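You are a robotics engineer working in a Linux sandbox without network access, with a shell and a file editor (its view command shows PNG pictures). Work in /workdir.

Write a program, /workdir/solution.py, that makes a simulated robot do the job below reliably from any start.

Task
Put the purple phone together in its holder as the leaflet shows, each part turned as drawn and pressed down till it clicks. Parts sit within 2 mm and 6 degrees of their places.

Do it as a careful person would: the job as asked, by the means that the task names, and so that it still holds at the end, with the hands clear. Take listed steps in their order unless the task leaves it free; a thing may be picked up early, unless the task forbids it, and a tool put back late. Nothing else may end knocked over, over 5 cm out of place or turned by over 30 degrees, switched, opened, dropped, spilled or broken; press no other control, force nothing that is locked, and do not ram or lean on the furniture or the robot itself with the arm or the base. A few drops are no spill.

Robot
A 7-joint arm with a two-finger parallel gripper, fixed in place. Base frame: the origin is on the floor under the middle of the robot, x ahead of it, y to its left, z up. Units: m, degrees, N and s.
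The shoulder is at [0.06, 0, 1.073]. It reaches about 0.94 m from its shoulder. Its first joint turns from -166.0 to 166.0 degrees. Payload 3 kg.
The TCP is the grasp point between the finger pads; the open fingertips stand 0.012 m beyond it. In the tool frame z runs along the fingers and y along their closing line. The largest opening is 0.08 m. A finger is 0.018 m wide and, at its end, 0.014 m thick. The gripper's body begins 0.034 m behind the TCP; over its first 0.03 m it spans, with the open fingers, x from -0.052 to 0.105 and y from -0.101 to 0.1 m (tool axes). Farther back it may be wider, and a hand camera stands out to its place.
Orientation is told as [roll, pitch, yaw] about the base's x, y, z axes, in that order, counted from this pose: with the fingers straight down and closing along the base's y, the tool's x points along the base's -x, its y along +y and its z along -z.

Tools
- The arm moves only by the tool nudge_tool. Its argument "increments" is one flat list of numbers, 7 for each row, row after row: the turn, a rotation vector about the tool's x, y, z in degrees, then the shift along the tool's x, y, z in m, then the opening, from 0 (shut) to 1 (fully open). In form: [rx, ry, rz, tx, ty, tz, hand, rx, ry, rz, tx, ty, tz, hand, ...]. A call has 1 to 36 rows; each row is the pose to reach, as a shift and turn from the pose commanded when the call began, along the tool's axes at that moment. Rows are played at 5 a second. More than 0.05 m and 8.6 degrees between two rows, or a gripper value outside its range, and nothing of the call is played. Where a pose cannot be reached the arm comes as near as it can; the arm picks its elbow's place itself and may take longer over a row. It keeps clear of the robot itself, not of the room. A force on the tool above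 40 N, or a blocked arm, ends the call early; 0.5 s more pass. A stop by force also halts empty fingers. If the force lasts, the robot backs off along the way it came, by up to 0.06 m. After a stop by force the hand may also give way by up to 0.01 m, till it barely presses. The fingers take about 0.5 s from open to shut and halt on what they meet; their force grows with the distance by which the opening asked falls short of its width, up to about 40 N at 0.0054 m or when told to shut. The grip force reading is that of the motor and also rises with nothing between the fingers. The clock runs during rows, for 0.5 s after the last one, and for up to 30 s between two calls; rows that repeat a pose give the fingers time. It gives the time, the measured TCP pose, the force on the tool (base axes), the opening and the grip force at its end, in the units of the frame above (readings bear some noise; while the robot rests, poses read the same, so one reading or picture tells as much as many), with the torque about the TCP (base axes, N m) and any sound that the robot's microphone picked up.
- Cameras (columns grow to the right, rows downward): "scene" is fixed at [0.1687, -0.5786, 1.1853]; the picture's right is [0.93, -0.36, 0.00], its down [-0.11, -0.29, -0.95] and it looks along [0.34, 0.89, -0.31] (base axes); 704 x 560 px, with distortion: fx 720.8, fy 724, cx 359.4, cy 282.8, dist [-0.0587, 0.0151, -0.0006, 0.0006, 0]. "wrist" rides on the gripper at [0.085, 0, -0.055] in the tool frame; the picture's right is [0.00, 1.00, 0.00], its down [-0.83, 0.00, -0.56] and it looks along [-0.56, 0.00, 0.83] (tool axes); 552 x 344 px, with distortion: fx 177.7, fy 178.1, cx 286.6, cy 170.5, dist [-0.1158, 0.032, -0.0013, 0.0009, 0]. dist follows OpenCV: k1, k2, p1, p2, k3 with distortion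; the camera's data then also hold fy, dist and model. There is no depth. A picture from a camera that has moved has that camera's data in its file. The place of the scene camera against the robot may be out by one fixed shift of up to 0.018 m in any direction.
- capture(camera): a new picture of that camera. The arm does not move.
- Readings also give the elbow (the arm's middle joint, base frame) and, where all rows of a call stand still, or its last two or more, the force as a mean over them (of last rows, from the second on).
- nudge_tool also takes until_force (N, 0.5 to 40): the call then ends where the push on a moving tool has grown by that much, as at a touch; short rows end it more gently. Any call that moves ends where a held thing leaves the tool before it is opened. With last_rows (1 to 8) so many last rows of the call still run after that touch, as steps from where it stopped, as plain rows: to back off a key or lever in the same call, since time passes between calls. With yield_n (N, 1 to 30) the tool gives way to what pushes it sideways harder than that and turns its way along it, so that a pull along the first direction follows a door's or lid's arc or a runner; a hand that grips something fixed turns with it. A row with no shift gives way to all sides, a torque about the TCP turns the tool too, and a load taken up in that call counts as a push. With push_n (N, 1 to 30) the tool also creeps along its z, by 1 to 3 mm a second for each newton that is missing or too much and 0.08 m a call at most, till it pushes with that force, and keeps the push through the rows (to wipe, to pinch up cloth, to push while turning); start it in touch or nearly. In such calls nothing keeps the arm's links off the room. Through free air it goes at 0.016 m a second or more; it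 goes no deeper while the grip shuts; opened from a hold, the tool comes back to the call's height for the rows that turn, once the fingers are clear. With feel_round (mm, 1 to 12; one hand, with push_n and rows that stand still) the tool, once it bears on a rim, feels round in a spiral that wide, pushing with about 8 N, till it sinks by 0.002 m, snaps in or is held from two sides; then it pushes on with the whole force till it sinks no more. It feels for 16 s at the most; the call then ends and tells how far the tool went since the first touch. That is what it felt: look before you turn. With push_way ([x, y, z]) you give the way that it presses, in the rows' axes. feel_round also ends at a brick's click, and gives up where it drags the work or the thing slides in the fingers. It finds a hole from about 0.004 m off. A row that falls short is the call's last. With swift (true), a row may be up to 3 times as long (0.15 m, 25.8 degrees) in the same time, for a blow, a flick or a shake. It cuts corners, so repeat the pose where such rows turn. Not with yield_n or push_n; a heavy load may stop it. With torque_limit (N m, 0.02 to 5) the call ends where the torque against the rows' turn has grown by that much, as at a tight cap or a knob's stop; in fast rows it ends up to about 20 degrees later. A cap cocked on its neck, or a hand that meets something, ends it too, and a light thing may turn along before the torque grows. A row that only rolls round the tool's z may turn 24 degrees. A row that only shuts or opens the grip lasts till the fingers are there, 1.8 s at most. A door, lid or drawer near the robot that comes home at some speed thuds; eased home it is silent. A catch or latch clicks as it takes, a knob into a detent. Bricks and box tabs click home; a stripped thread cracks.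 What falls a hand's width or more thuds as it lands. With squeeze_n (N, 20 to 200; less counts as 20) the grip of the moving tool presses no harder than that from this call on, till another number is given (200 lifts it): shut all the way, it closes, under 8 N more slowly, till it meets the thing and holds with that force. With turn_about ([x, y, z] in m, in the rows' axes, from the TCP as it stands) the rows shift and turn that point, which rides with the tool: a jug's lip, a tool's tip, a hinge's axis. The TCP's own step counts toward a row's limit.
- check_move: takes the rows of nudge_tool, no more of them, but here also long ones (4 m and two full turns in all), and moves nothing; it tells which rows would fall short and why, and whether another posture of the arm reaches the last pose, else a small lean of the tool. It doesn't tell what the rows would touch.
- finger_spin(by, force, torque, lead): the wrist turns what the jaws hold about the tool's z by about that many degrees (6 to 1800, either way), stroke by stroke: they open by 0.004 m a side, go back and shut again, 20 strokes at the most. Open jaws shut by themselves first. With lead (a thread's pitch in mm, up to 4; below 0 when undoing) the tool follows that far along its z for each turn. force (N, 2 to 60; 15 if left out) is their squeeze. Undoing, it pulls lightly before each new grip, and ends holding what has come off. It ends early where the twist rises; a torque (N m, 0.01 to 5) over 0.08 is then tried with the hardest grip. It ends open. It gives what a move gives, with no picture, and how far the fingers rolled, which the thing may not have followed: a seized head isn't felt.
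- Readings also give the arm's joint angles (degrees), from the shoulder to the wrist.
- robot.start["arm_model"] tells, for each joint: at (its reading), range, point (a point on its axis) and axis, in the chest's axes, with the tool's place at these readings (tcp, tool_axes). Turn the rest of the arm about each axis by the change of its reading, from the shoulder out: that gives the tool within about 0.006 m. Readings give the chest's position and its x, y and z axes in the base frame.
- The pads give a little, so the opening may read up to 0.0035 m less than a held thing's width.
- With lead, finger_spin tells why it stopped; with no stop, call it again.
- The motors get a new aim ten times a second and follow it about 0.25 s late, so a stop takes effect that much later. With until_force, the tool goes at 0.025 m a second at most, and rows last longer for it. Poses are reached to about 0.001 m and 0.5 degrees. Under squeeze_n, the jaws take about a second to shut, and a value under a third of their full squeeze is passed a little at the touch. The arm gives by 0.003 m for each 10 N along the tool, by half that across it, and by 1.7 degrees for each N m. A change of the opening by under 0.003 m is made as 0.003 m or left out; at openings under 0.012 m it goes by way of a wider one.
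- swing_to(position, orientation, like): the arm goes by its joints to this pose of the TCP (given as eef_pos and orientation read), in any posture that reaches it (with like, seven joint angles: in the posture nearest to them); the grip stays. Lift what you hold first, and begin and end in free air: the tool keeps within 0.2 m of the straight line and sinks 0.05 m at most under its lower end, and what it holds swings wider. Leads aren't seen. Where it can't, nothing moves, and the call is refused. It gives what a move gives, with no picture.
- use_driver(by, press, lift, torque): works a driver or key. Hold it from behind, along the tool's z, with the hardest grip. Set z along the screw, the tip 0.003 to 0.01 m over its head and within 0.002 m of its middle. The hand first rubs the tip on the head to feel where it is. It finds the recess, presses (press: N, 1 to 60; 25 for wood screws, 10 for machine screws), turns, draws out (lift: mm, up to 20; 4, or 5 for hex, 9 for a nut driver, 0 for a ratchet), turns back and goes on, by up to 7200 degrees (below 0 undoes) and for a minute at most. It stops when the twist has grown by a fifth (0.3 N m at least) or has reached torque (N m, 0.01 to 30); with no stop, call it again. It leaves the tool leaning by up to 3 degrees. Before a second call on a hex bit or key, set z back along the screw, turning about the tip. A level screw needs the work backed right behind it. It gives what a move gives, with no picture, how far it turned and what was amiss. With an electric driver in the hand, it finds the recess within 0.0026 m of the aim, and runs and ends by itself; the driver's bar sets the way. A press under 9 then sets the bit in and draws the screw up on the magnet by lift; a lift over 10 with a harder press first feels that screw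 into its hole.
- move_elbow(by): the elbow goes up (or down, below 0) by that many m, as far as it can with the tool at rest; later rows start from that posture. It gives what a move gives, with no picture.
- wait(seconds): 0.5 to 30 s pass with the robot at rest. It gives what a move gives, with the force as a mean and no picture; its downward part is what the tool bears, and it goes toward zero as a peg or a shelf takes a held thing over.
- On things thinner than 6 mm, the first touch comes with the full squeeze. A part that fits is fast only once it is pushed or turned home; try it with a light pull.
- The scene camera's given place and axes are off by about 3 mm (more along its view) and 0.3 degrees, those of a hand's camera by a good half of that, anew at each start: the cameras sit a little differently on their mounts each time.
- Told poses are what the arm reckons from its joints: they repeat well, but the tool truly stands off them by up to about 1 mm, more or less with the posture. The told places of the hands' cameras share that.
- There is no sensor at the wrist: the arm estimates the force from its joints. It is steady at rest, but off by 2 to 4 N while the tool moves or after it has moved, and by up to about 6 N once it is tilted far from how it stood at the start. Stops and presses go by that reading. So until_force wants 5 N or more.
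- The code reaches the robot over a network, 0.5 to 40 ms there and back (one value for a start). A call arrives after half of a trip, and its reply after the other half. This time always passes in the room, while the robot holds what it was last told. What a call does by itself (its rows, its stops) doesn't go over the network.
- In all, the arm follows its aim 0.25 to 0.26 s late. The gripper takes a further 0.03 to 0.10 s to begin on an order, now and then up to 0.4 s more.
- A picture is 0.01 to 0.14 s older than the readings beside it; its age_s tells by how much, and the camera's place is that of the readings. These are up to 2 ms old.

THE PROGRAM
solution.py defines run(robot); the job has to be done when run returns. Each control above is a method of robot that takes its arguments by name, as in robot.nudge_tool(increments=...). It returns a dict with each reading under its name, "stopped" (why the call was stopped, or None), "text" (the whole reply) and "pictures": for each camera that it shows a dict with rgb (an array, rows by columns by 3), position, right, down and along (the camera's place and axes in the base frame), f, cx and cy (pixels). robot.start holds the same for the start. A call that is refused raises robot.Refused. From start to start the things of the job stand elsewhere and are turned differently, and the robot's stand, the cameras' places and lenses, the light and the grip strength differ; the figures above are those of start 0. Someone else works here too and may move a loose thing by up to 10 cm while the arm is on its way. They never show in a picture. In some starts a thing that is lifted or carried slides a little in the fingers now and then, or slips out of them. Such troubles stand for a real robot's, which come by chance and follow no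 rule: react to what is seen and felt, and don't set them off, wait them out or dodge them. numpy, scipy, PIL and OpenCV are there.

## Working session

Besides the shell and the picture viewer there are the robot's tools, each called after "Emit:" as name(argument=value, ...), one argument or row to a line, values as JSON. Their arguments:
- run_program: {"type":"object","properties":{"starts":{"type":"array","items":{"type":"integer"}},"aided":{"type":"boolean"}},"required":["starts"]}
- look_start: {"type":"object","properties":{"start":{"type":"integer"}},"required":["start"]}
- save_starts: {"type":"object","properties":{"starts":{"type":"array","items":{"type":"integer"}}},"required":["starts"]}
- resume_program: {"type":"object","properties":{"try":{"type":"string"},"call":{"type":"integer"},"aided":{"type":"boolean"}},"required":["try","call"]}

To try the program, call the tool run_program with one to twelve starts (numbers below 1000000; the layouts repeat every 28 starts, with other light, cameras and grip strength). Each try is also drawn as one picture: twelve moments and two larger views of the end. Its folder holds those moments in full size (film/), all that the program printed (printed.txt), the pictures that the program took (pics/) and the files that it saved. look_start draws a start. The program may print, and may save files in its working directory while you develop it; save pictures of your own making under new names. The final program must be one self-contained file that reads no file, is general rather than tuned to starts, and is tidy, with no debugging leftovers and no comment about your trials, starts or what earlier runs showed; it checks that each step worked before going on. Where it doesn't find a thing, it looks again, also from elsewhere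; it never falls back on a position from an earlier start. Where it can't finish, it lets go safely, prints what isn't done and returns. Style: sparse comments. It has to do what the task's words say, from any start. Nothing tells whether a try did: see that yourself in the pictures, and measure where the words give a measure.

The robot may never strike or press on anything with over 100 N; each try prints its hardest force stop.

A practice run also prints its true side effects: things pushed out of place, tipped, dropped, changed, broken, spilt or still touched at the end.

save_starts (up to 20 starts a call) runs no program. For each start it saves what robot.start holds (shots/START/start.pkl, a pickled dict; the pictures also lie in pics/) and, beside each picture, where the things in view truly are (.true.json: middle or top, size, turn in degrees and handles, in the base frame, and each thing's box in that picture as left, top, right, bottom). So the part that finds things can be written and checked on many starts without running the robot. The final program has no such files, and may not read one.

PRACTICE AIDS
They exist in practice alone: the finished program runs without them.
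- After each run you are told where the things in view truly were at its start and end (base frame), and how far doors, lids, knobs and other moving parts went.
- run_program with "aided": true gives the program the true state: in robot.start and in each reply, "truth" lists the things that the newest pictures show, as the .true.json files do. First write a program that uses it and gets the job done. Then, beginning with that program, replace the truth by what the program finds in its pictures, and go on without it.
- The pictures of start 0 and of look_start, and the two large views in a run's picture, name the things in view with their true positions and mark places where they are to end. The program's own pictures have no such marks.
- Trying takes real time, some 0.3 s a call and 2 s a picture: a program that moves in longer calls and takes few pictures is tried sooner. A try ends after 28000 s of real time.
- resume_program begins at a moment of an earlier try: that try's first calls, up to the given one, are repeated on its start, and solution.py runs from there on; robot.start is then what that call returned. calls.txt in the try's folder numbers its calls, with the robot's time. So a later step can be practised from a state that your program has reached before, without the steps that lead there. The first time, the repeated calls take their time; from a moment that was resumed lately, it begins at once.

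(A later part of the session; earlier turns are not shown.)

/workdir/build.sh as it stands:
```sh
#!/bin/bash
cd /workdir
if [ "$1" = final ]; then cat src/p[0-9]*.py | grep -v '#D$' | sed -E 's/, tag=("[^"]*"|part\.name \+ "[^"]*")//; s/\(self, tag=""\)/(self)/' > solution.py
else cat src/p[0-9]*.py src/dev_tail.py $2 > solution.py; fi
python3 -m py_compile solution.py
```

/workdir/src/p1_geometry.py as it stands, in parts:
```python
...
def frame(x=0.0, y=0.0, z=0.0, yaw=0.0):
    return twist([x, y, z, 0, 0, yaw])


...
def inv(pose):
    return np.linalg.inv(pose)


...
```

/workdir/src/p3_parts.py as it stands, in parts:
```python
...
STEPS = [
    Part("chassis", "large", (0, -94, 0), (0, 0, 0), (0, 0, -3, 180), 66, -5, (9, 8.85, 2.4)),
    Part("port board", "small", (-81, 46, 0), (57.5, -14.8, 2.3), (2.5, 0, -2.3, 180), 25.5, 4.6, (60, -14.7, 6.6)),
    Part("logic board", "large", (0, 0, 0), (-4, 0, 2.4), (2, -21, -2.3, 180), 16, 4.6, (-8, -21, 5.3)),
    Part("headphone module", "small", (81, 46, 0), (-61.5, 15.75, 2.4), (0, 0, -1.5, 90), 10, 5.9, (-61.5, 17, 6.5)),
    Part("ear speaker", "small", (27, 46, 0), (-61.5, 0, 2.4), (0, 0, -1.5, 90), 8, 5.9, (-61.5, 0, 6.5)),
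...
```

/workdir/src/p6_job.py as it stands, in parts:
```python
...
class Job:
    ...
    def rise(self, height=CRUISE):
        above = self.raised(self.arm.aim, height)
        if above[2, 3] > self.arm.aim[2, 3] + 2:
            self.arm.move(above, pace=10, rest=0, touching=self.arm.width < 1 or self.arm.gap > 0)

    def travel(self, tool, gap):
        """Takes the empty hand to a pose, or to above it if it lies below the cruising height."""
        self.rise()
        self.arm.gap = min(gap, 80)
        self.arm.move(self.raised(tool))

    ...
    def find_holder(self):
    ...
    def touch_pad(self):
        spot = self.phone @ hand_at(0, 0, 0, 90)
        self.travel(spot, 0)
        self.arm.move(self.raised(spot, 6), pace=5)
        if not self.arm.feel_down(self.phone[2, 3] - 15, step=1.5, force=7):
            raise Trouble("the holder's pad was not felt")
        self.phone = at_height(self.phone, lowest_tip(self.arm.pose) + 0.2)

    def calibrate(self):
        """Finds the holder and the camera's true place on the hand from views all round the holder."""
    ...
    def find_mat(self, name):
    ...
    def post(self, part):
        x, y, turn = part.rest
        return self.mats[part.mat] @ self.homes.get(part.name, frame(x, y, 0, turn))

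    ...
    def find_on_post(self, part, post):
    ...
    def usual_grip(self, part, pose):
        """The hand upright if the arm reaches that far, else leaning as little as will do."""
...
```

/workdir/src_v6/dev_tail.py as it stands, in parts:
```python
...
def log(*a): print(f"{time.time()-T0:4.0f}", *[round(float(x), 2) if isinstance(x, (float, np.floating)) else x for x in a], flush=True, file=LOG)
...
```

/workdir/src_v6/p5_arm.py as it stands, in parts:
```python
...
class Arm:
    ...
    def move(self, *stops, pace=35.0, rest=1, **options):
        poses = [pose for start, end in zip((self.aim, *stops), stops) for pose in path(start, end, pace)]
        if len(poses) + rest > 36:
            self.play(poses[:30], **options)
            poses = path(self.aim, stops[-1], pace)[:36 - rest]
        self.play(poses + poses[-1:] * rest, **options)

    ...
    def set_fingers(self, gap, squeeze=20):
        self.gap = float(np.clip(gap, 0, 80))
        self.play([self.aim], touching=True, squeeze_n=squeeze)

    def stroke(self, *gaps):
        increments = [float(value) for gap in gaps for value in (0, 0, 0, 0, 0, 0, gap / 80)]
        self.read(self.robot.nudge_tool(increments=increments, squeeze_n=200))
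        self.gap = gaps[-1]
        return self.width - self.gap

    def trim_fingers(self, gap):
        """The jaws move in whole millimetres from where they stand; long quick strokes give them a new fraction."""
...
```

```bash
cd /workdir; grep -n " small " runs/059_start3/log.txt | head -12; grep -n "slid" -B6 runs/059_start3/log.txt | grep -v reading | cut -c1-160 | head -30; python3 summ.py 059_start4 memory 4000 | grep -v reading; grep -c provoked runs/059*/log.txt; grep -h provoked runs/059*/log.txt
```

```text
4:  62 small [0.8101632202148438, 0.8101632202148438] [239.12 -58.42  -2.8   -6.55] 0.62
13:  79 small [0.820592999458313, 0.820592999458313] [238.95 -58.7   -2.8   -6.53] 0.61
155: 406 small [0.8307815194129944, 0.830968976020813] [239.91 -58.03  -2.8   -6.31] 0.64
167: 441 small [0.8169706463813782, 0.8242616057395935] [239.94 -58.05  -2.8   -6.35] 0.65
175: 477 small [0.8172556757926941, 0.8244141936302185] [239.55 -57.96  -2.8   -6.3 ] 0.65
183: 508 small [0.8184746503829956, 0.8258256912231445] [239.72 -58.16  -2.8   -6.29] 0.65
191: 539 small [0.8141465187072754, 0.8214513659477234] [239.86 -58.04  -2.8   -6.33] 0.65
199: 570 small [0.8201113343238831, 0.8271578550338745] [235.89 -57.43  -2.8   -6.28] 0.61
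283: 781 small [0.8229168057441711, 0.82989102602005] [235.94 -57.46  -2.8   -6.28] 0.61
327: 921 small [0.8181356191635132, 0.8246941566467285] [238.3  -59.28  -2.8   -5.35] 0.65
168- 444 large [0.8519507646560669, 0.8519507646560669] [-230.08  -34.94   -2.8     2.22] 0.82
169- 449   sightings [(243.0, -37.0, 0.93), (-161.0, 338.0, 0.2), (-96.0, 332.0, 0.19), (21.0, 326.0, 0.19), (161.0, 336.0, 0.18)] T<242.9 -36.6 -11.5 y-6 t0>
173- 458   weighed 2.2 0.0 T<0.3 -0.7 -1.0 y1 t0>
174: 473   slid [-34.    -0.11   0.     0.18] to [208.95 -32.05 -10.8   -6.35] T<10.0 0.5 -0.7 y-1 t0>
--
176- 480 large [0.8536136746406555, 0.8536136746406555] [-230.42  -35.14   -2.8     2.24] 0.82
177- 484   sightings [(219.0, -33.0, 0.97), (29.0, 325.0, 0.18), (164.0, 338.0, 0.18), (440.0, -12.0, 0.14), (-163.0, 341.0, 0.1)] T<218.9 -32.6 -11.5 y-7 t0>
181- 492   weighed 2.24 0.0 T<-0.2 -0.3 -1.0 y0 t0>
182: 505   slid [-34.    -0.45   0.     0.76] to [185.34 -28.65 -10.8   -6.3 ] T<8.6 -0.1 -0.7 y-2 t0>
--
184- 511 large [0.8513246774673462, 0.8513246774673462] [-229.77  -35.29   -2.8     2.21] 0.83
185- 515   sightings [(195.0, -29.0, 0.94), (14.0, 325.0, 0.09), (-164.0, 340.0, 0.09), (367.0, -285.0, 0.02), (473.0, 65.0, 0.02)] T<193.9 -29.7 -11.5 y-8 t0>
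189- 523   weighed 2.23 0.0 T<-0.3 -1.0 -1.0 y1 t0>
190: 536   slid [-33.97  -1.36   0.     2.3 ] to [160.55 -25.03 -10.8   -6.29] T<10.4 0.4 -0.7 y1 t0>
--
192- 542 large [0.8558064699172974, 0.8558064699172974] [-229.85  -35.18   -2.8     2.24] 0.82
193- 546   sightings [(171.0, -26.0, 0.74), (27.0, 323.0, 0.18), (163.0, 337.0, 0.18), (-163.0, 341.0, 0.09), (259.0, 258.0, 0.09)] T<170.9 -25.7 -11.5 y-5 t0>
197- 555   weighed 1.92 0.0 T<0.1 -0.9 -1.0 y1 t0>
198: 567   slid [-34.     0.43   0.    -0.72] to [137.14 -21.04 -10.8   -6.33] T<13.8 0.8 -3.7 y-3 t0>
--
321- 896   weighed 0.12 90.0 T<114.4 -322.9 -6.2 y-19 t0>
325- 908   weighed 0.42 0.0 T<4.9 70.4 -16.6 y177 t0>
326: 917   slid [-8.47  8.5   0.   -0.09] to [170.86  38.29   1.8  173.72] T<11.9 64.7 -16.3 y178 t0>
== runs/059_start4
search [ 1.  -0.5  0.  -0. ] 0.98
refine [ 1.21 -0.59  0.42 -0.22] 0.84 T<-0.3 0.1 -1.4 y0 t0>
provoked 0 7.6 T<3.4 0.1 3.6 y166 t111>
TROUBLE INJECTED pinch T<291.2 -116.9 1.2 y154 t111>
sightings [(294.0, -104.0, 0.9), (232.0, -273.0, 0.07), (250.0, -276.0, 0.07), (323.0, -280.0, 0.06), (120.0, -243.0, 0.05)] T<293.3 -106.3 -11.8 y164 t0>
weighed 2.2 0.0 T<0.1 0.1 -1.4 y0 t0>
slid [-25.94  -1.78   0.     3.92] to [ 318.87 -111.75  -10.8   167.74] T<22.2 1.4 -1.0 y-1 t0>
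sightings [(296.0, -106.0, 0.69), (-101.0, 339.0, 0.1), (-191.0, 328.0, 0.09), (233.0, -273.0, 0.07), (294.0, -279.0, 0.06)] T<296.8 -108.4 -11.8 y167 t0>
weighed 2.0 0.0 T<-0.8 0.1 -1.6 y0 t0>
slid [-24.    -0.46   0.     1.09] to [ 319.53 -113.3   -10.53  167.71] T<11.9 -0.9 -1.3 y0 t0>
sightings [(305.0, -110.0, 0.51), (-112.0, 341.0, 0.09), (439.0, -8.0, 0.05), (-207.0, -147.0, 0.02), (411.0, -249.0, 0.0)] T<308.1 -109.9 -11.8 y168 t0>
weighed 2.13 0.0 T<-0.1 -0.1 -1.4 y0 t0>
slid [-12.    -0.03   0.     0.15] to [ 319.76 -112.5   -10.8   167.69] T<3.3 -0.5 -1.0 y0 t0>
sightings [(317.0, -111.0, 0.38), (300.0, -285.0, 0.03), (273.0, -275.0, 0.02), (406.0, -246.0, 0.02), (-214.0, -150.0, 0.0)] T<316.6 -111.3 -11.8 y168 t0>
weighed 1.91 0.0 T<-0.7 -0.1 -1.3 y0 t0>
slid [-4.    0.02  0.   -0.09] to [ 319.81 -112.09  -10.89  167.85] T<1.1 0.1 -0.9 y0 t0>
sightings [(319.0, -110.0, 0.34), (407.0, -247.0, 0.04), (275.0, -281.0, 0.03), (319.0, -280.0, 0.02), (286.0, -282.0, 0.0)] T<318.7 -112.0 -11.8 y168 t0>
weighed 1.83 0.0 T<-0.5 0.4 -1.1 y0 t0>
free grip [-12.     0.    -2.72   0.    -0.    -0.  ] 11 3.42 True
felt -0.22 False
gripped 11 9.6 15.6 T<1.8 0.1 0.3 y3 t10>
put back T<1.3 0.6 -1.4 y23 t0>
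search [1. 1. 0. 9.] 0.88
refine [ 0.98  0.82 -0.15 22.9 ] 0.79 T<0.2 -0.4 -1.3 y1 t0>
gripped 11 10.0 11.2 T<0.2 -0.4 -0.4 y-0 t0>
held 10.0 T<0.0 -0.4 -0.5 y-1 t0>
placed T<0.3 -0.2 0.9 y-1 t0>
>> None snap [] [-0.6, -0.2, 4.3] [67.4, 34.1, 5.4, 120.0, -6.7, 26.4, -56.9]
press True 1.2/-0 0.9/0 0.8/0 0.6/1 0.5/2 -0.4/4
runs/059_start1/log.txt:0
runs/059_start2/log.txt:0
runs/059_start3/log.txt:1
runs/059_start4/log.txt:2
 401   provoked 19 7.5 T<0.9 -0.8 4.0 y-0 t67>
 331   provoked 0 7.6 T<3.4 0.1 3.6 y166 t111>
 641   provoked 22 10.4 T<1.0 0.8 5.6 y-24 t90>
```

```bash
cd /workdir; ls x*.py; cat x28.py; cat x27.py | head -60
```

```text
x1.py
x10.py
x11.py
x12.py
x13.py
x14.py
x15.py
x16.py
x17.py
x18.py
x19.py
x2.py
x20.py
x21.py
x22.py
x23.py
x24.py
x25.py
x26.py
x27.py
x28.py
x29.py
x3.py
x4.py
x5.py
x6.py
x7.py
x8.py
x9.py
xh.py
def tilt_now(name):
    t = [t for t in TRUTH.get("now") or [] if t["name"].endswith(name)]
    return (t[0]["tilt"], np.array(t[0]["centre"]) * 1000, t[0]["yaw"]) if t else (999, np.zeros(3), 0)
def centre_on(arm, tool, width, side):
    play = (arm.width - width) / 2
    arm.move(tool @ frame(0, side * (play + 1)), pace=1, rest=2)
    target = aim = tool @ frame(0, (inv(tool) @ arm.pose)[1, 3] - side * play)
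    for attempt in range(12):
        arm.move(aim, pace=10, rest=2)
        err = untwist(inv(target) @ arm.pose)
        if abs(err[1]) < 0.1 + 0.01 * attempt and np.abs(err[:3]).max() < 0.6: break
        aim = target @ TIP @ twist(arm.dice.normal(0, [0.05, 0.05, 0.15, 0.12, 0.12, 0.06])) @ inv(TIP)
    return attempt, err[1]
def xrun(s):
    s.find_holder(); s.touch_pad(); s.calibrate(); s.find_mat("small")
    rng = np.random.default_rng(int(abs(s.mount[0, 3]) * 1e5)); arm = s.arm
    P = {p.name: p for p in STEPS}
    for name in ("link board", "memory card"):
        part = P[name]; post = s.post(part); alive = True
        for block in range(6):
            pose = s.find_on_post(part, post)
            if pose is None: log("LOST", name); break
            if block == 0: home = pose
            base = s.usual_grip(part, pose); base = base @ frame(0, (inv(base) @ home)[1, 3])
            for k in range(9):
                tool = base @ frame(*rng.normal(0, 0.2, 2), 0, rng.normal(0, 0.5)); t0 = tilt_now(name)
                s.travel(tool, round(part.width) + 5); arm.trim_fingers(part.width + 5.27); arm.move(tool, pace=10)
                n, err = centre_on(arm, tool, part.width, (-1) ** k); ta = tilt_now(name)
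                arm.stroke(arm.width - 5); w1 = arm.width; t1 = tilt_now(name); arm.set_fingers(0); w2 = arm.width; t2 = tilt_now(name)
                arm.set_fingers(max(12.5, arm.width + 5)); t3 = tilt_now(name)
                log("TRIAL", name.split()[0], "C", "%.1f %.1f" % (w1 - part.width, w2 - part.width), t1[0], t2[0], t3[0], "pre", ta[0], n, err)
                if t3[0] > 5: alive = False; break
                if abs((inv(base)[:3, :3] @ (t3[1] - pose[:3, 3]))[0]) > 2: break
            arm.stroke(part.width + 12); s.rise()
            if not alive: break
Job.run = xrun
def tilt_now(name):
    t = [t for t in TRUTH.get("now") or [] if t["name"].endswith(name)]
    return (t[0]["tilt"], np.array(t[0]["centre"]) * 1000, t[0]["yaw"]) if t else (999, np.zeros(3), 0)
def rows(arm, poses, gaps, **kw):
    R = [untwist(inv(arm.aim) @ p) for p in poses]
    arm.read(arm.robot.nudge_tool(increments=[float(v) for r, g in zip(R, gaps) for v in (*r[3:], *r[:3] / 1000, g / 80)], **kw))
    arm.aim = poses[-1]; arm.gap = gaps[-1]
def xrun(s):
    s.find_holder(); s.touch_pad(); s.calibrate(); s.find_mat("small")
    rng = np.random.default_rng(int(abs(s.mount[0, 3]) * 1e5)); arm = s.arm
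    P = {p.name: p for p in STEPS}
    for name in ("link board", "memory card", "micro sim"):
        part = P[name]; w = part.width
        pose = s.find_on_post(part, s.post(part))
        if pose is None: log("LOST", name); continue
        home = tilt_now(name)[1]; base = s.usual_grip(part, pose)
        arm.settle(base, 0.4); base = arm.aim
        for k in range(150):
            if time.time() - T0 > 1300: return
            e = frame(*rng.normal(0, 0.25, 2), 0, rng.normal(0, 0.5)); tool = base @ e; up = frame(z=12) @ tool
            step = int(rng.choice([3, 5])); mode = rng.choice(["shut", "step20", "step200"])
            extra = [[], [80], [30, 5], [80, 80]][rng.integers(4)]
            gaps = [arm.gap] * 3 + list(extra) + [w + step + 3.7]
            rows(arm, [up] * len(gaps), gaps, squeeze_n=200)
            want = w + step + 0.2; g = arm.width - np.floor(arm.width - want); 
            if arm.width - g < 2.5: arm.stroke(arm.width + 3); g = arm.width - np.floor(arm.width - want)
            rows(arm, [up, frame(z=4) @ tool, tool, tool, tool], [g] * 5, squeeze_n=200)
            t0 = tilt_now(name); w0 = arm.width; off = (inv(base) @ arm.pose)[1, 3]
            if t0[0] > 5: log("KNOCK", name); break
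            arm.stroke(arm.width - step); w1 = arm.width; t1 = tilt_now(name)
            if mode != "shut": rows(arm, [tool], [w1 - 3], squeeze_n=int(mode[4:])); 
            tm = tilt_now(name); wm = arm.width
            rows(arm, [tool], [0], squeeze_n=20); w2 = arm.width; t2 = tilt_now(name)
            drift = (t2[1] - home) * [1, 1, 0]
            if t2[0] < 15 and abs((inv(base)[:3, :3] @ drift)[0]) > 1.6:
                back = frame(*-drift * 0.8) @ tool
                rows(arm, [frame(z=2) @ tool, frame(z=2) @ back, frame(z=0.4) @ back, frame(z=0.4) @ back], [0] * 4)
            rows(arm, [arm.aim], [w + 5], squeeze_n=20); t3 = tilt_now(name)
            log("TRIAL", name.split()[0], step, mode, "%.2f %.2f %.2f %.2f %.2f" % (w0 - w - step, w1 - w, wm - w, w2 - w, off), t1[0], tm[0], t2[0], t3[0], k)
            if t3[0] > 5 or np.linalg.norm(t3[1] - home) > 4: break
        arm.stroke(w + 12); s.rise()
Job.run = xrun
```

```bash
cd /workdir; cat > x30.py <<'E'
def tilt_now(name):
    t = [t for t in TRUTH.get("now") or [] if t["name"].endswith(name)]
    return (t[0]["tilt"], np.array(t[0]["centre"]) * 1000, t[0]["yaw"]) if t else (999, np.zeros(3), 0)
def xrun(s):
    s.find_holder(); s.touch_pad(); s.calibrate(); s.find_mat("small")
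    rng = np.random.default_rng(int(abs(s.mount[0, 3]) * 1e5)); arm = s.arm
    P = {p.name: p for p in STEPS}
    for name, other in (("link board", dict(grip=(0, 0, -1.8, 180), width=11)), ("memory card", dict(grip=(0, 0, -3.2, 90), width=15)), ("micro sim", dict(grip=(0, 0, -3.2, 90), width=15))):
        A = P[name]; B = replace(A, **other); pose = s.find_on_post(A, s.post(A)); alive = pose is not None; first = rng.integers(2)
        for block in range(first, first + (14 if name != "micro sim" else 6)):
            if not alive: break
            part = (A, B)[block % 2]; base = s.usual_grip(part, pose); w = part.width
            for k in range(5):
                tool = base @ frame(*rng.normal(0, 0.2, 2), 0, rng.normal(0, 0.5))
                s.travel(tool, round(w) + 5); arm.trim_fingers(w + 5.27); arm.move(tool, pace=10, rest=2); ta = tilt_now(name)
                if ta[0] > 5: log("KNOCK", name); alive = False; break
                arm.stroke(arm.width - 5); w1 = arm.width; t1 = tilt_now(name); arm.set_fingers(0); w2 = arm.width; t2 = tilt_now(name)
                arm.set_fingers(max(12.5, arm.width + 5)); t3 = tilt_now(name)
                log("TRIAL", name.split()[0], "AB"[block % 2], "%.1f %.1f" % (w1 - w, w2 - w), t1[0], t2[0], t3[0], k)
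                if t3[0] > 5: alive = False; break
                if abs((inv(base)[:3, :3] @ (t3[1] - pose[:3, 3]))[0]) > 1.7: break
            arm.stroke(w + 12); s.rise()
Job.run = xrun
E
./build.sh dev x30.py
```

```text
(no output)
```

Emit:
run_program(
  starts=[0,1,2,3,4,5,6,7,8,9,10,11],
  aided=true,
)

```text
start 0: the program ran to its end; ended at 1171 s after 884 calls; force stops 0; side effects: none; picture: runs/060_start0/film.png
truly, at the start (base frame, m): phone chassis middle [0.483, 0.607, 0.755], turned -93.0 degrees; logic board middle [0.577, 0.601, 0.753], turned -93.0 degrees; port board middle [0.617, 0.217, 0.753], turned -85.0 degrees; selfie camera middle [0.622, 0.163, 0.753], turned -85.0 degrees; ear speaker middle [0.626, 0.109, 0.753], turned -85.0 degrees; headphone module middle [0.63, 0.055, 0.753], turned -85.0 degrees; speaker block middle [0.567, 0.212, 0.754], turned -85.0 degrees; coin motor middle [0.572, 0.159, 0.753], turned -85.0 degrees; wide camera middle [0.576, 0.105, 0.753], turned -85.0 degrees; zoom camera middle [0.581, 0.051, 0.753], turned -85.0 degrees; square shield middle [0.515, 0.208, 0.752], turned -85.0 degrees; long shield middle [0.52, 0.154, 0.752], turned -85.0 degrees; micro sim middle [0.524, 0.101, 0.751], turned -85.0 degrees; memory card middle [0.529, 0.047, 0.751], turned -85.0 degrees; link board middle [0.464, 0.204, 0.752], turned -85.0 degrees; pouch battery middle [0.681, 0.195, 0.753], turned -85.0 degrees
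truly, at the end (base frame, m): phone chassis middle [0.483, 0.607, 0.755], turned -93.0 degrees; logic board middle [0.577, 0.601, 0.753], turned -93.0 degrees; port board middle [0.617, 0.217, 0.753], turned -85.0 degrees; ear speaker middle [0.626, 0.11, 0.753], turned -85.0 degrees; headphone module middle [0.63, 0.056, 0.753], turned -85.0 degrees; speaker block middle [0.568, 0.213, 0.754], turned -85.0 degrees; coin motor middle [0.572, 0.16, 0.753], turned -85.0 degrees; wide camera middle [0.576, 0.106, 0.753], turned -86.0 degrees; zoom camera middle [0.58, 0.052, 0.753], turned -85.0 degrees; square shield middle [0.516, 0.209, 0.752], turned -85.0 degrees; long shield middle [0.52, 0.155, 0.752], turned -85.0 degrees; micro sim middle [0.524, 0.102, 0.751], turned 94.0 degrees; memory card middle [0.529, 0.048, 0.751], turned -85.0 degrees; link board middle [0.46, 0.222, 0.744], turned 95.0 degrees; pouch battery middle [0.681, 0.195, 0.753], turned -85.0 degrees; charging coil middle [0.69, 0.088, 0.752], turned -86.0 degrees

start 1: the program ran to its end; ended at 3755 s after 2469 calls; force stops 0; side effects: ph memory is still touched; picture: runs/060_start1/film.png
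truly, at the start (base frame, m): phone chassis middle [0.473, 0.525, 0.755], turned -95.0 degrees; logic board middle [0.567, 0.516, 0.753], turned -95.0 degrees; port board middle [0.652, 0.129, 0.753], turned -86.0 degrees; selfie camera middle [0.656, 0.076, 0.753], turned -86.0 degrees; ear speaker middle [0.66, 0.022, 0.753], turned -86.0 degrees; headphone module middle [0.665, -0.032, 0.753], turned -86.0 degrees; speaker block middle [0.602, 0.126, 0.754], turned -86.0 degrees; coin motor middle [0.606, 0.072, 0.753], turned -86.0 degrees; wide camera middle [0.611, 0.018, 0.753], turned -86.0 degrees; zoom camera middle [0.615, -0.036, 0.753], turned -86.0 degrees; square shield middle [0.55, 0.121, 0.752], turned -86.0 degrees; long shield middle [0.555, 0.068, 0.752], turned -86.0 degrees; micro sim middle [0.559, 0.014, 0.751], turned -86.0 degrees; memory card middle [0.563, -0.04, 0.751], turned -86.0 degrees; link board middle [0.499, 0.117, 0.752], turned -86.0 degrees; pouch battery middle [0.716, 0.107, 0.753], turned -86.0 degrees
truly, at the end (base frame, m): phone chassis middle [0.473, 0.525, 0.755], turned -95.0 degrees; logic board middle [0.567, 0.516, 0.753], turned -95.0 degrees; port board middle [0.652, 0.129, 0.753], turned -86.0 degrees; selfie camera middle [0.656, 0.075, 0.753], turned -86.0 degrees; ear speaker middle [0.66, 0.022, 0.753], turned -86.0 degrees; headphone module middle [0.665, -0.032, 0.753], turned -86.0 degrees; speaker block middle [0.602, 0.125, 0.754], turned -86.0 degrees; coin motor middle [0.606, 0.072, 0.753], turned -86.0 degrees; wide camera middle [0.611, 0.018, 0.753], turned -86.0 degrees; zoom camera middle [0.615, -0.036, 0.753], turned -86.0 degrees; square shield middle [0.55, 0.121, 0.752], turned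 -86.0 degrees; long shield middle [0.555, 0.068, 0.752], turned -86.0 degrees; micro sim middle [0.559, 0.013, 0.751], turned -85.0 degrees; memory card middle [0.551, 0.013, 0.78], turned -5.0 degrees; link board middle [0.499, 0.118, 0.752], turned -86.0 degrees; pouch battery middle [0.716, 0.107, 0.753], turned -86.0 degrees

start 2: the program ran to its end; ended at 1697 s after 1298 calls; force stops 0; side effects: none; picture: runs/060_start2/film.png
truly, at the start (base frame, m): phone chassis middle [0.065, 0.657, 0.755], turned -36.0 degrees; logic board middle [0.12, 0.733, 0.753], turned -36.0 degrees; port board middle [0.42, 0.49, 0.753], turned -40.0 degrees; selfie camera middle [0.461, 0.456, 0.753], turned -40.0 degrees; ear speaker middle [0.503, 0.422, 0.753], turned -40.0 degrees; headphone module middle [0.545, 0.387, 0.753], turned -40.0 degrees; speaker block middle [0.388, 0.452, 0.754], turned -40.0 degrees; coin motor middle [0.43, 0.417, 0.753], turned -40.0 degrees; wide camera middle [0.471, 0.383, 0.753], turned -40.0 degrees; zoom camera middle [0.513, 0.349, 0.753], turned -40.0 degrees; square shield middle [0.355, 0.412, 0.752], turned -40.0 degrees; long shield middle [0.397, 0.377, 0.752], turned -40.0 degrees; micro sim middle [0.438, 0.343, 0.751], turned -40.0 degrees; memory card middle [0.48, 0.309, 0.751], turned -40.0 degrees; link board middle [0.322, 0.372, 0.752], turned -40.0 degrees; pouch battery middle [0.48, 0.521, 0.753], turned -40.0 degrees
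truly, at the end (base frame, m): phone chassis middle [0.065, 0.657, 0.755], turned -36.0 degrees; logic board middle [0.12, 0.733, 0.753], turned -36.0 degrees; port board middle [0.42, 0.49, 0.753], turned -40.0 degrees; ear speaker middle [0.503, 0.421, 0.753], turned -39.0 degrees; headphone module middle [0.545, 0.387, 0.753], turned -40.0 degrees; speaker block middle [0.388, 0.451, 0.754], turned -40.0 degrees; coin motor middle [0.429, 0.417, 0.753], turned -40.0 degrees; wide camera middle [0.471, 0.382, 0.753], turned -40.0 degrees; zoom camera middle [0.513, 0.348, 0.753], turned -40.0 degrees; square shield middle [0.354, 0.411, 0.752], turned -40.0 degrees; long shield middle [0.396, 0.377, 0.752], turned -40.0 degrees; micro sim middle [0.438, 0.351, 0.748], turned -50.0 degrees; memory card middle [0.475, 0.304, 0.748], turned -42.0 degrees; link board middle [0.316, 0.376, 0.75], turned -40.0 degrees; pouch battery middle [0.48, 0.52, 0.753], turned -40.0 degrees; charging coil middle [0.563, 0.451, 0.752], turned -40.0 degrees

start 3: the program ran to its end; ended at 2583 s after 1856 calls; force stops 0; side effects: ph sim is still touched; ph memory is still touched; picture: runs/060_start3/film.png
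truly, at the start (base frame, m): phone chassis middle [0.499, 0.538, 0.755], turned -88.0 degrees; logic board middle [0.593, 0.541, 0.753], turned -88.0 degrees; port board middle [0.621, 0.145, 0.753], turned -97.0 degrees; selfie camera middle [0.615, 0.092, 0.753], turned -97.0 degrees; ear speaker middle [0.609, 0.038, 0.753], turned -97.0 degrees; headphone module middle [0.603, -0.016, 0.753], turned -97.0 degrees; speaker block middle [0.572, 0.151, 0.754], turned -97.0 degrees; coin motor middle [0.565, 0.097, 0.753], turned -97.0 degrees; wide camera middle [0.559, 0.044, 0.753], turned -97.0 degrees; zoom camera middle [0.553, -0.01, 0.753], turned -97.0 degrees; square shield middle [0.52, 0.157, 0.752], turned -97.0 degrees; long shield middle [0.514, 0.103, 0.752], turned -97.0 degrees; micro sim middle [0.508, 0.05, 0.751], turned -97.0 degrees; memory card middle [0.502, -0.004, 0.751], turned -97.0 degrees; link board middle [0.468, 0.163, 0.752], turned -97.0 degrees; pouch battery middle [0.68, 0.112, 0.753], turned -97.0 degrees
truly, at the end (base frame, m): phone chassis middle [0.499, 0.538, 0.755], turned -88.0 degrees; logic board middle [0.593, 0.541, 0.753], turned -88.0 degrees; port board middle [0.622, 0.145, 0.753], turned -96.0 degrees; selfie camera middle [0.616, 0.091, 0.753], turned -96.0 degrees; ear speaker middle [0.61, 0.038, 0.753], turned -96.0 degrees; headphone module middle [0.604, -0.016, 0.753], turned -96.0 degrees; speaker block middle [0.572, 0.15, 0.754], turned -96.0 degrees; coin motor middle [0.566, 0.097, 0.753], turned -96.0 degrees; wide camera middle [0.56, 0.043, 0.753], turned -96.0 degrees; zoom camera middle [0.554, -0.01, 0.753], turned -96.0 degrees; square shield middle [0.521, 0.156, 0.752], turned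 -97.0 degrees; long shield middle [0.514, 0.103, 0.752], turned -96.0 degrees; micro sim middle [0.502, 0.048, 0.78], turned -117.0 degrees; memory card middle [0.499, 0.045, 0.78], turned -97.0 degrees; link board middle [0.468, 0.163, 0.756], turned -97.0 degrees; pouch battery middle [0.68, 0.111, 0.753], turned -96.0 degrees

start 4: the program ran to its end; ended at 2392 s after 1814 calls; force stops 0; side effects: none; picture: runs/060_start4/film.png
truly, at the start (base frame, m): phone chassis middle [-0.002, 0.665, 0.755], turned -37.0 degrees; logic board middle [0.054, 0.74, 0.753], turned -37.0 degrees; port board middle [0.342, 0.496, 0.753], turned -57.0 degrees; selfie camera middle [0.371, 0.451, 0.753], turned -57.0 degrees; ear speaker middle [0.4, 0.406, 0.753], turned -57.0 degrees; headphone module middle [0.43, 0.36, 0.753], turned -57.0 degrees; speaker block middle [0.3, 0.469, 0.754], turned -57.0 degrees; coin motor middle [0.329, 0.424, 0.753], turned -57.0 degrees; wide camera middle [0.358, 0.378, 0.753], turned -57.0 degrees; zoom camera middle [0.388, 0.333, 0.753], turned -57.0 degrees; square shield middle [0.256, 0.441, 0.752], turned -57.0 degrees; long shield middle [0.285, 0.395, 0.752], turned -57.0 degrees; micro sim middle [0.315, 0.35, 0.751], turned -57.0 degrees; memory card middle [0.344, 0.305, 0.751], turned -57.0 degrees; link board middle [0.212, 0.412, 0.752], turned -57.0 degrees; pouch battery middle [0.408, 0.507, 0.753], turned -57.0 degrees
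truly, at the end (base frame, m): phone chassis middle [-0.002, 0.665, 0.755], turned -37.0 degrees; logic board middle [0.054, 0.74, 0.753], turned -37.0 degrees; port board middle [0.342, 0.497, 0.753], turned -57.0 degrees; selfie camera middle [0.371, 0.451, 0.753], turned -57.0 degrees; ear speaker middle [0.4, 0.406, 0.753], turned -57.0 degrees; speaker block middle [0.3, 0.469, 0.754], turned -57.0 degrees; coin motor middle [0.329, 0.424, 0.753], turned -57.0 degrees; wide camera middle [0.358, 0.379, 0.753], turned -57.0 degrees; zoom camera middle [0.388, 0.333, 0.753], turned -57.0 degrees; square shield middle [0.256, 0.441, 0.752], turned -57.0 degrees; long shield middle [0.285, 0.396, 0.752], turned -57.0 degrees; micro sim middle [0.314, 0.351, 0.751], turned -57.0 degrees; memory card middle [0.344, 0.305, 0.751], turned -57.0 degrees; link board middle [0.209, 0.419, 0.75], turned -58.0 degrees; pouch battery middle [0.408, 0.508, 0.753], turned -57.0 degrees; charging coil middle [0.467, 0.417, 0.752], turned -57.0 degrees

start 5: the program ran to its end; ended at 2945 s after 1898 calls; force stops 0; side effects: ph sim is still touched; ph memory is still touched; picture: runs/060_start5/film.png
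truly, at the start (base frame, m): phone chassis middle [0.05, 0.674, 0.755], turned -32.0 degrees; logic board middle [0.099, 0.754, 0.753], turned -32.0 degrees; port board middle [0.353, 0.502, 0.753], turned -45.0 degrees; selfie camera middle [0.391, 0.463, 0.753], turned -45.0 degrees; ear speaker middle [0.428, 0.425, 0.753], turned -45.0 degrees; headphone module middle [0.466, 0.386, 0.753], turned -45.0 degrees; speaker block middle [0.317, 0.467, 0.754], turned -45.0 degrees; coin motor middle [0.355, 0.428, 0.753], turned -45.0 degrees; wide camera middle [0.393, 0.39, 0.753], turned -45.0 degrees; zoom camera middle [0.431, 0.351, 0.753], turned -45.0 degrees; square shield middle [0.28, 0.43, 0.752], turned -45.0 degrees; long shield middle [0.318, 0.392, 0.752], turned -45.0 degrees; micro sim middle [0.356, 0.353, 0.751], turned -45.0 degrees; memory card middle [0.394, 0.315, 0.751], turned -45.0 degrees; link board middle [0.243, 0.394, 0.752], turned -45.0 degrees; pouch battery middle [0.416, 0.526, 0.753], turned -45.0 degrees
truly, at the end (base frame, m): phone chassis middle [0.05, 0.674, 0.755], turned -32.0 degrees; logic board middle [0.099, 0.754, 0.753], turned -32.0 degrees; port board middle [0.353, 0.501, 0.753], turned -45.0 degrees; ear speaker middle [0.429, 0.424, 0.753], turned -45.0 degrees; headphone module middle [0.467, 0.386, 0.753], turned -45.0 degrees; speaker block middle [0.317, 0.466, 0.754], turned -45.0 degrees; coin motor middle [0.355, 0.427, 0.753], turned -45.0 degrees; wide camera middle [0.393, 0.389, 0.753], turned -45.0 degrees; zoom camera middle [0.431, 0.351, 0.753], turned -45.0 degrees; square shield middle [0.28, 0.429, 0.752], turned -45.0 degrees; long shield middle [0.318, 0.391, 0.752], turned -45.0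 degrees; micro sim middle [0.351, 0.359, 0.781], turned -134.0 degrees; memory card middle [0.35, 0.357, 0.78], turned -49.0 degrees; link board middle [0.249, 0.397, 0.748], turned -45.0 degrees; pouch battery middle [0.416, 0.525, 0.753], turned -45.0 degrees; charging coil middle [0.492, 0.448, 0.752], turned -45.0 degrees

start 6: the program ran to its end; ended at 2643 s after 2004 calls; force stops 0; side effects: none; picture: runs/060_start6/film.png
truly, at the start (base frame, m): phone chassis middle [0.02, 0.676, 0.755], turned -45.0 degrees; logic board middle [0.087, 0.742, 0.753], turned -45.0 degrees; port board middle [0.379, 0.507, 0.753], turned -45.0 degrees; selfie camera middle [0.417, 0.469, 0.753], turned -45.0 degrees; ear speaker middle [0.455, 0.431, 0.753], turned -45.0 degrees; headphone module middle [0.494, 0.393, 0.753], turned -45.0 degrees; speaker block middle [0.344, 0.471, 0.754], turned -45.0 degrees; coin motor middle [0.382, 0.433, 0.753], turned -45.0 degrees; wide camera middle [0.42, 0.395, 0.753], turned -45.0 degrees; zoom camera middle [0.459, 0.357, 0.753], turned -45.0 degrees; square shield middle [0.307, 0.434, 0.752], turned -45.0 degrees; long shield middle [0.345, 0.396, 0.752], turned -45.0 degrees; micro sim middle [0.384, 0.358, 0.751], turned -45.0 degrees; memory card middle [0.422, 0.32, 0.751], turned -45.0 degrees; link board middle [0.27, 0.397, 0.752], turned -45.0 degrees; pouch battery middle [0.442, 0.532, 0.753], turned -45.0 degrees
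truly, at the end (base frame, m): phone chassis middle [0.02, 0.676, 0.755], turned -45.0 degrees; logic board middle [0.087, 0.742, 0.753], turned -45.0 degrees; port board middle [0.379, 0.507, 0.753], turned -45.0 degrees; selfie camera middle [0.417, 0.469, 0.753], turned -45.0 degrees; ear speaker middle [0.456, 0.431, 0.753], turned -45.0 degrees; headphone module middle [0.494, 0.393, 0.753], turned -45.0 degrees; speaker block middle [0.344, 0.471, 0.754], turned -45.0 degrees; coin motor middle [0.382, 0.433, 0.753], turned -45.0 degrees; wide camera middle [0.421, 0.395, 0.753], turned -45.0 degrees; zoom camera middle [0.459, 0.357, 0.753], turned -45.0 degrees; square shield middle [0.307, 0.434, 0.752], turned -45.0 degrees; long shield middle [0.346, 0.396, 0.752], turned -45.0 degrees; micro sim middle [0.383, 0.359, 0.751], turned -47.0 degrees; memory card middle [0.422, 0.32, 0.751], turned -45.0 degrees; link board middle [0.271, 0.398, 0.752], turned -44.0 degrees; pouch battery middle [0.442, 0.532, 0.753], turned -45.0 degrees

start 7: the program ran to its end; ended at 3347 s after 1802 calls; force stops 0; side effects: ph memory is still touched; picture: runs/060_start7/film.png
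truly, at the start (base frame, m): phone chassis middle [0.062, 0.706, 0.755], turned -50.0 degrees; logic board middle [0.134, 0.766, 0.753], turned -50.0 degrees; port board middle [0.439, 0.504, 0.753], turned -47.0 degrees; selfie camera middle [0.476, 0.464, 0.753], turned -47.0 degrees; ear speaker middle [0.513, 0.424, 0.753], turned -47.0 degrees; headphone module middle [0.549, 0.385, 0.753], turned -47.0 degrees; speaker block middle [0.403, 0.47, 0.754], turned -47.0 degrees; coin motor middle [0.439, 0.43, 0.753], turned -47.0 degrees; wide camera middle [0.476, 0.39, 0.753], turned -47.0 degrees; zoom camera middle [0.513, 0.351, 0.753], turned -47.0 degrees; square shield middle [0.364, 0.434, 0.752], turned -47.0 degrees; long shield middle [0.401, 0.395, 0.752], turned -47.0 degrees; micro sim middle [0.438, 0.355, 0.751], turned -47.0 degrees; memory card middle [0.474, 0.315, 0.751], turned -47.0 degrees; link board middle [0.326, 0.399, 0.752], turned -47.0 degrees; pouch battery middle [0.503, 0.526, 0.753], turned -47.0 degrees
truly, at the end (base frame, m): phone chassis middle [0.062, 0.706, 0.755], turned -50.0 degrees; port board middle [0.44, 0.504, 0.753], turned -47.0 degrees; selfie camera middle [0.477, 0.464, 0.753], turned -47.0 degrees; ear speaker middle [0.513, 0.424, 0.753], turned -47.0 degrees; headphone module middle [0.55, 0.385, 0.753], turned -47.0 degrees; speaker block middle [0.403, 0.47, 0.754], turned -48.0 degrees; coin motor middle [0.44, 0.43, 0.753], turned -47.0 degrees; wide camera middle [0.477, 0.39, 0.753], turned -47.0 degrees; zoom camera middle [0.513, 0.351, 0.753], turned -47.0 degrees; square shield middle [0.365, 0.435, 0.752], turned -48.0 degrees; long shield middle [0.402, 0.395, 0.752], turned -47.0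 degrees; micro sim middle [0.438, 0.356, 0.751], turned -47.0 degrees; memory card middle [0.445, 0.36, 0.78], turned 43.0 degrees; link board middle [0.317, 0.391, 0.748], turned -119.0 degrees; pouch battery middle [0.504, 0.526, 0.753], turned -47.0 degrees; charging coil middle [0.577, 0.446, 0.752], turned -47.0 degrees

start 8: the program ran to its end; ended at 6362 s after 4522 calls; force stops 0; side effects: none; picture: runs/060_start8/film.png
truly, at the start (base frame, m): phone chassis middle [0.004, 0.651, 0.755], turned -36.0 degrees; logic board middle [0.058, 0.728, 0.753], turned -36.0 degrees; port board middle [0.352, 0.505, 0.753], turned -54.0 degrees; selfie camera middle [0.384, 0.461, 0.753], turned -54.0 degrees; ear speaker middle [0.416, 0.418, 0.753], turned -54.0 degrees; headphone module middle [0.448, 0.374, 0.753], turned -54.0 degrees; speaker block middle [0.312, 0.475, 0.754], turned -54.0 degrees; coin motor middle [0.344, 0.431, 0.753], turned -54.0 degrees; wide camera middle [0.376, 0.388, 0.753], turned -54.0 degrees; zoom camera middle [0.408, 0.345, 0.753], turned -54.0 degrees; square shield middle [0.27, 0.444, 0.752], turned -54.0 degrees; long shield middle [0.302, 0.4, 0.752], turned -54.0 degrees; micro sim middle [0.334, 0.357, 0.751], turned -54.0 degrees; memory card middle [0.366, 0.314, 0.751], turned -54.0 degrees; link board middle [0.228, 0.413, 0.752], turned -54.0 degrees; pouch battery middle [0.418, 0.52, 0.753], turned -54.0 degrees
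truly, at the end (base frame, m): logic board middle [0.058, 0.728, 0.753], turned -36.0 degrees; port board middle [0.352, 0.505, 0.753], turned -54.0 degrees; selfie camera middle [0.384, 0.461, 0.753], turned -54.0 degrees; ear speaker middle [0.416, 0.418, 0.753], turned -54.0 degrees; headphone module middle [0.448, 0.374, 0.753], turned -54.0 degrees; coin motor middle [0.344, 0.431, 0.753], turned -54.0 degrees; wide camera middle [0.376, 0.388, 0.753], turned -54.0 degrees; zoom camera middle [0.408, 0.345, 0.753], turned -54.0 degrees; square shield middle [0.27, 0.444, 0.752], turned -54.0 degrees; long shield middle [0.302, 0.4, 0.752], turned -54.0 degrees; micro sim middle [0.334, 0.357, 0.751], turned -52.0 degrees; memory card middle [0.367, 0.314, 0.751], turned -54.0 degrees; pouch battery middle [0.418, 0.52, 0.753], turned -54.0 degrees; charging coil middle [0.482, 0.433, 0.752], turned -54.0 degrees; antenna cover middle [0.26, 0.37, 0.754], turned 36.0 degrees; back shell middle [0.114, 0.806, 0.754], turned -36.0 degrees

start 9: the program ran to its end; ended at 1960 s after 1524 calls; force stops 0; side effects: none; picture: runs/060_start9/film.png
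truly, at the start (base frame, m): phone chassis middle [0.009, 0.674, 0.755], turned -46.0 degrees; logic board middle [0.077, 0.739, 0.753], turned -46.0 degrees; port board middle [0.374, 0.49, 0.753], turned -50.0 degrees; selfie camera middle [0.409, 0.449, 0.753], turned -50.0 degrees; ear speaker middle [0.444, 0.408, 0.753], turned -50.0 degrees; headphone module middle [0.479, 0.367, 0.753], turned -50.0 degrees; speaker block middle [0.336, 0.458, 0.754], turned -50.0 degrees; coin motor middle [0.371, 0.417, 0.753], turned -50.0 degrees; wide camera middle [0.406, 0.375, 0.753], turned -50.0 degrees; zoom camera middle [0.441, 0.334, 0.753], turned -50.0 degrees; square shield middle [0.296, 0.424, 0.752], turned -50.0 degrees; long shield middle [0.331, 0.383, 0.752], turned -50.0 degrees; micro sim middle [0.366, 0.342, 0.751], turned -50.0 degrees; memory card middle [0.401, 0.301, 0.751], turned -50.0 degrees; link board middle [0.257, 0.39, 0.752], turned -50.0 degrees; pouch battery middle [0.439, 0.51, 0.753], turned -50.0 degrees
truly, at the end (base frame, m): phone chassis middle [0.009, 0.674, 0.755], turned -46.0 degrees; logic board middle [0.077, 0.739, 0.753], turned -46.0 degrees; port board middle [0.374, 0.49, 0.753], turned -50.0 degrees; selfie camera middle [0.409, 0.449, 0.753], turned -50.0 degrees; ear speaker middle [0.444, 0.408, 0.753], turned -49.0 degrees; headphone module middle [0.479, 0.367, 0.753], turned -50.0 degrees; speaker block middle [0.336, 0.458, 0.754], turned -50.0 degrees; coin motor middle [0.371, 0.416, 0.753], turned -50.0 degrees; wide camera middle [0.406, 0.375, 0.753], turned -50.0 degrees; zoom camera middle [0.441, 0.334, 0.753], turned -50.0 degrees; square shield middle [0.297, 0.424, 0.752], turned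 -50.0 degrees; long shield middle [0.332, 0.383, 0.752], turned -50.0 degrees; micro sim middle [0.362, 0.337, 0.748], turned -51.0 degrees; memory card middle [0.405, 0.305, 0.748], turned -50.0 degrees; link board middle [0.268, 0.399, 0.744], turned -50.0 degrees; pouch battery middle [0.439, 0.509, 0.753], turned -50.0 degrees

start 10: the program ran to its end; ended at 2686 s after 1800 calls; force stops 0; side effects: ph memory is still touched; picture: runs/060_start10/film.png
truly, at the start (base frame, m): phone chassis middle [0.477, 0.511, 0.755], turned -93.0 degrees; logic board middle [0.571, 0.507, 0.753], turned -93.0 degrees; port board middle [0.639, 0.173, 0.753], turned -85.0 degrees; selfie camera middle [0.643, 0.119, 0.753], turned -85.0 degrees; ear speaker middle [0.648, 0.065, 0.753], turned -85.0 degrees; headphone module middle [0.653, 0.011, 0.753], turned -85.0 degrees; speaker block middle [0.589, 0.168, 0.754], turned -85.0 degrees; coin motor middle [0.593, 0.114, 0.753], turned -85.0 degrees; wide camera middle [0.598, 0.061, 0.753], turned -85.0 degrees; zoom camera middle [0.603, 0.007, 0.753], turned -85.0 degrees; square shield middle [0.537, 0.164, 0.752], turned -85.0 degrees; long shield middle [0.542, 0.11, 0.752], turned -85.0 degrees; micro sim middle [0.546, 0.056, 0.751], turned -85.0 degrees; memory card middle [0.551, 0.002, 0.751], turned -85.0 degrees; link board middle [0.485, 0.159, 0.752], turned -85.0 degrees; pouch battery middle [0.703, 0.151, 0.753], turned -85.0 degrees
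truly, at the end (base frame, m): phone chassis middle [0.477, 0.511, 0.755], turned -93.0 degrees; logic board middle [0.571, 0.507, 0.753], turned -93.0 degrees; port board middle [0.639, 0.172, 0.753], turned -85.0 degrees; selfie camera middle [0.644, 0.119, 0.753], turned -85.0 degrees; ear speaker middle [0.648, 0.065, 0.753], turned -85.0 degrees; headphone module middle [0.653, 0.011, 0.753], turned -85.0 degrees; speaker block middle [0.589, 0.168, 0.754], turned -85.0 degrees; coin motor middle [0.594, 0.114, 0.753], turned -85.0 degrees; wide camera middle [0.599, 0.06, 0.753], turned -85.0 degrees; zoom camera middle [0.603, 0.006, 0.753], turned -85.0 degrees; square shield middle [0.538, 0.163, 0.752], turned -85.0 degrees; long shield middle [0.542, 0.109, 0.752], turned -85.0 degrees; micro sim middle [0.547, 0.056, 0.751], turned -85.0 degrees; memory card middle [0.546, 0.066, 0.78], turned -89.0 degrees; link board middle [0.478, 0.176, 0.744], turned 150.0 degrees; pouch battery middle [0.703, 0.151, 0.753], turned -85.0 degrees

start 11: the program ran to its end; ended at 1651 s after 1320 calls; force stops 0; side effects: ph memory is still touched; picture: runs/060_start11/film.png
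truly, at the start (base frame, m): phone chassis middle [0.468, 0.56, 0.755], turned -89.0 degrees; logic board middle [0.562, 0.562, 0.753], turned -89.0 degrees; port board middle [0.605, 0.218, 0.753], turned -88.0 degrees; selfie camera middle [0.606, 0.164, 0.753], turned -88.0 degrees; ear speaker middle [0.607, 0.11, 0.753], turned -88.0 degrees; headphone module middle [0.609, 0.056, 0.753], turned -88.0 degrees; speaker block middle [0.555, 0.216, 0.754], turned -88.0 degrees; coin motor middle [0.556, 0.162, 0.753], turned -88.0 degrees; wide camera middle [0.557, 0.108, 0.753], turned -88.0 degrees; zoom camera middle [0.559, 0.054, 0.753], turned -88.0 degrees; square shield middle [0.503, 0.215, 0.752], turned -88.0 degrees; long shield middle [0.504, 0.161, 0.752], turned -88.0 degrees; micro sim middle [0.506, 0.107, 0.751], turned -88.0 degrees; memory card middle [0.507, 0.053, 0.751], turned -88.0 degrees; link board middle [0.451, 0.214, 0.752], turned -88.0 degrees; pouch battery middle [0.667, 0.192, 0.753], turned -88.0 degrees
truly, at the end (base frame, m): phone chassis middle [0.468, 0.56, 0.755], turned -89.0 degrees; logic board middle [0.562, 0.562, 0.753], turned -89.0 degrees; port board middle [0.605, 0.218, 0.753], turned -89.0 degrees; selfie camera middle [0.606, 0.164, 0.753], turned -89.0 degrees; ear speaker middle [0.607, 0.11, 0.753], turned -88.0 degrees; headphone module middle [0.609, 0.056, 0.753], turned -89.0 degrees; speaker block middle [0.555, 0.217, 0.754], turned -89.0 degrees; coin motor middle [0.556, 0.163, 0.753], turned -89.0 degrees; wide camera middle [0.557, 0.109, 0.753], turned -89.0 degrees; zoom camera middle [0.559, 0.055, 0.753], turned -89.0 degrees; square shield middle [0.503, 0.216, 0.752], turned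 -89.0 degrees; long shield middle [0.504, 0.162, 0.752], turned -89.0 degrees; micro sim middle [0.505, 0.108, 0.751], turned -87.0 degrees; memory card middle [0.496, 0.104, 0.78], turned -88.0 degrees; pouch battery middle [0.667, 0.193, 0.753], turned -89.0 degrees; charging coil middle [0.67, 0.085, 0.752], turned -88.0 degrees
```

```bash
cd /workdir; python3 - <<'E'
import glob,collections,numpy as np
S=collections.defaultdict(list)
for d in sorted(glob.glob('runs/060*')):
    L=[l.split()[2:] for l in open(d+'/log.txt') if 'TRIAL' in l or 'KNOCK' in l]
    last={}
    for t in L:
        if len(t)<6: continue
        S[t[0],t[1]].append([float(x) for x in t[2:7]]); last.setdefault(t[0],[]).append(t)
    print(d[5:],*[f"{k[:4]} n{len(v)} "+' '.join(v[-1][1:7])+' |' for k,v in last.items()])
for k,v in sorted(S.items()):
    v=np.array(v); print(k,len(v),'flips',(v[:,4]>25).sum(),'stuck',((v[:,4]>5)&(v[:,4]<=25)).sum(),'t2>3',(v[:,3]>3).mean().round(2),'t2>8',(v[:,3]>8).mean().round(2),'t2>15',(v[:,3]>15).mean().round(3))
E
```

```text
060_start0 link n35 A 0.2 -4.5 45 56 42 | memo n18 B 0.2 -4.5 0 48 23 | micr n2 B 0.4 -4.5 0 128 180 |
060_start1 link n68 A 0.3 -1.1 0 11 0 | memo n58 B 0.2 -3.1 0 1 1 | micr n30 A 0.2 -0.4 0 0 0 |
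060_start10 link n33 A 0.2 -4.6 0 0 0 | memo n54 A 2.8 2.6 2 2 2 | micr n30 B 0.2 -1.0 0 4 0 |
060_start11 link n6 A 0.1 -4.5 66 75 65 | memo n58 B 0.4 -4.5 2 2 2 | micr n28 A 0.2 -0.9 0 1 0 |
060_start2 link n51 A 0.3 -4.4 63 107 64 | memo n22 A 0.2 -3.1 138 96 109 | micr n13 B 0.3 -4.4 0 68 60 |
060_start3 link n12 B 0.3 -3.5 0 90 90 | memo n54 B 0.3 -4.5 2 2 2 | micr n30 A 1.3 0.9 2 2 2 |
060_start4 link n22 A 0.2 -3.0 123 95 90 | memo n70 B 0.2 -1.0 0 5 0 | micr n30 B 0.2 -1.0 0 2 0 |
060_start5 link n26 A 0.1 -1.1 0 10 0 | memo n66 B 0.1 -4.4 0 0 0 | micr n25 B 0.5 -2.0 1 1 1 |
060_start6 link n34 B 0.1 -3.4 85 115 180 | memo n70 B 0.4 -1.0 0 4 0 | micr n27 A 0.2 -0.9 0 1 0 |
060_start7 link n2 A 0.2 -4.6 37 90 90 | memo n50 A 0.2 -0.2 0 0 0 | micr n30 A 0.4 -0.8 0 0 0 |
060_start8 link n11 B 0.2 -3.5 44 61 44 | memo n70 A 0.2 -1.1 0 0 0 | micr n30 A 0.6 -1.5 0 7 0 |
060_start9 link n42 A 0.2 -4.5 0 0 0 | memo n46 A 0.3 -3.6 0 83 70 | micr n17 B 0.2 -1.7 0 16 0 |
('link', 'A') 153 flips 5 stuck 0 t2>3 0.46 t2>8 0.21 t2>15 0.039
('link', 'B') 189 flips 3 stuck 0 t2>3 0.37 t2>8 0.33 t2>15 0.153
('memory', 'A') 306 flips 2 stuck 0 t2>3 0.33 t2>8 0.11 t2>15 0.013
('memory', 'B') 330 flips 0 stuck 1 t2>3 0.28 t2>8 0.02 t2>15 0.006
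('micro', 'A') 147 flips 0 stuck 0 t2>3 0.19 t2>8 0.01 t2>15 0.0
('micro', 'B') 145 flips 2 stuck 0 t2>3 0.3 t2>8 0.03 t2>15 0.021
```

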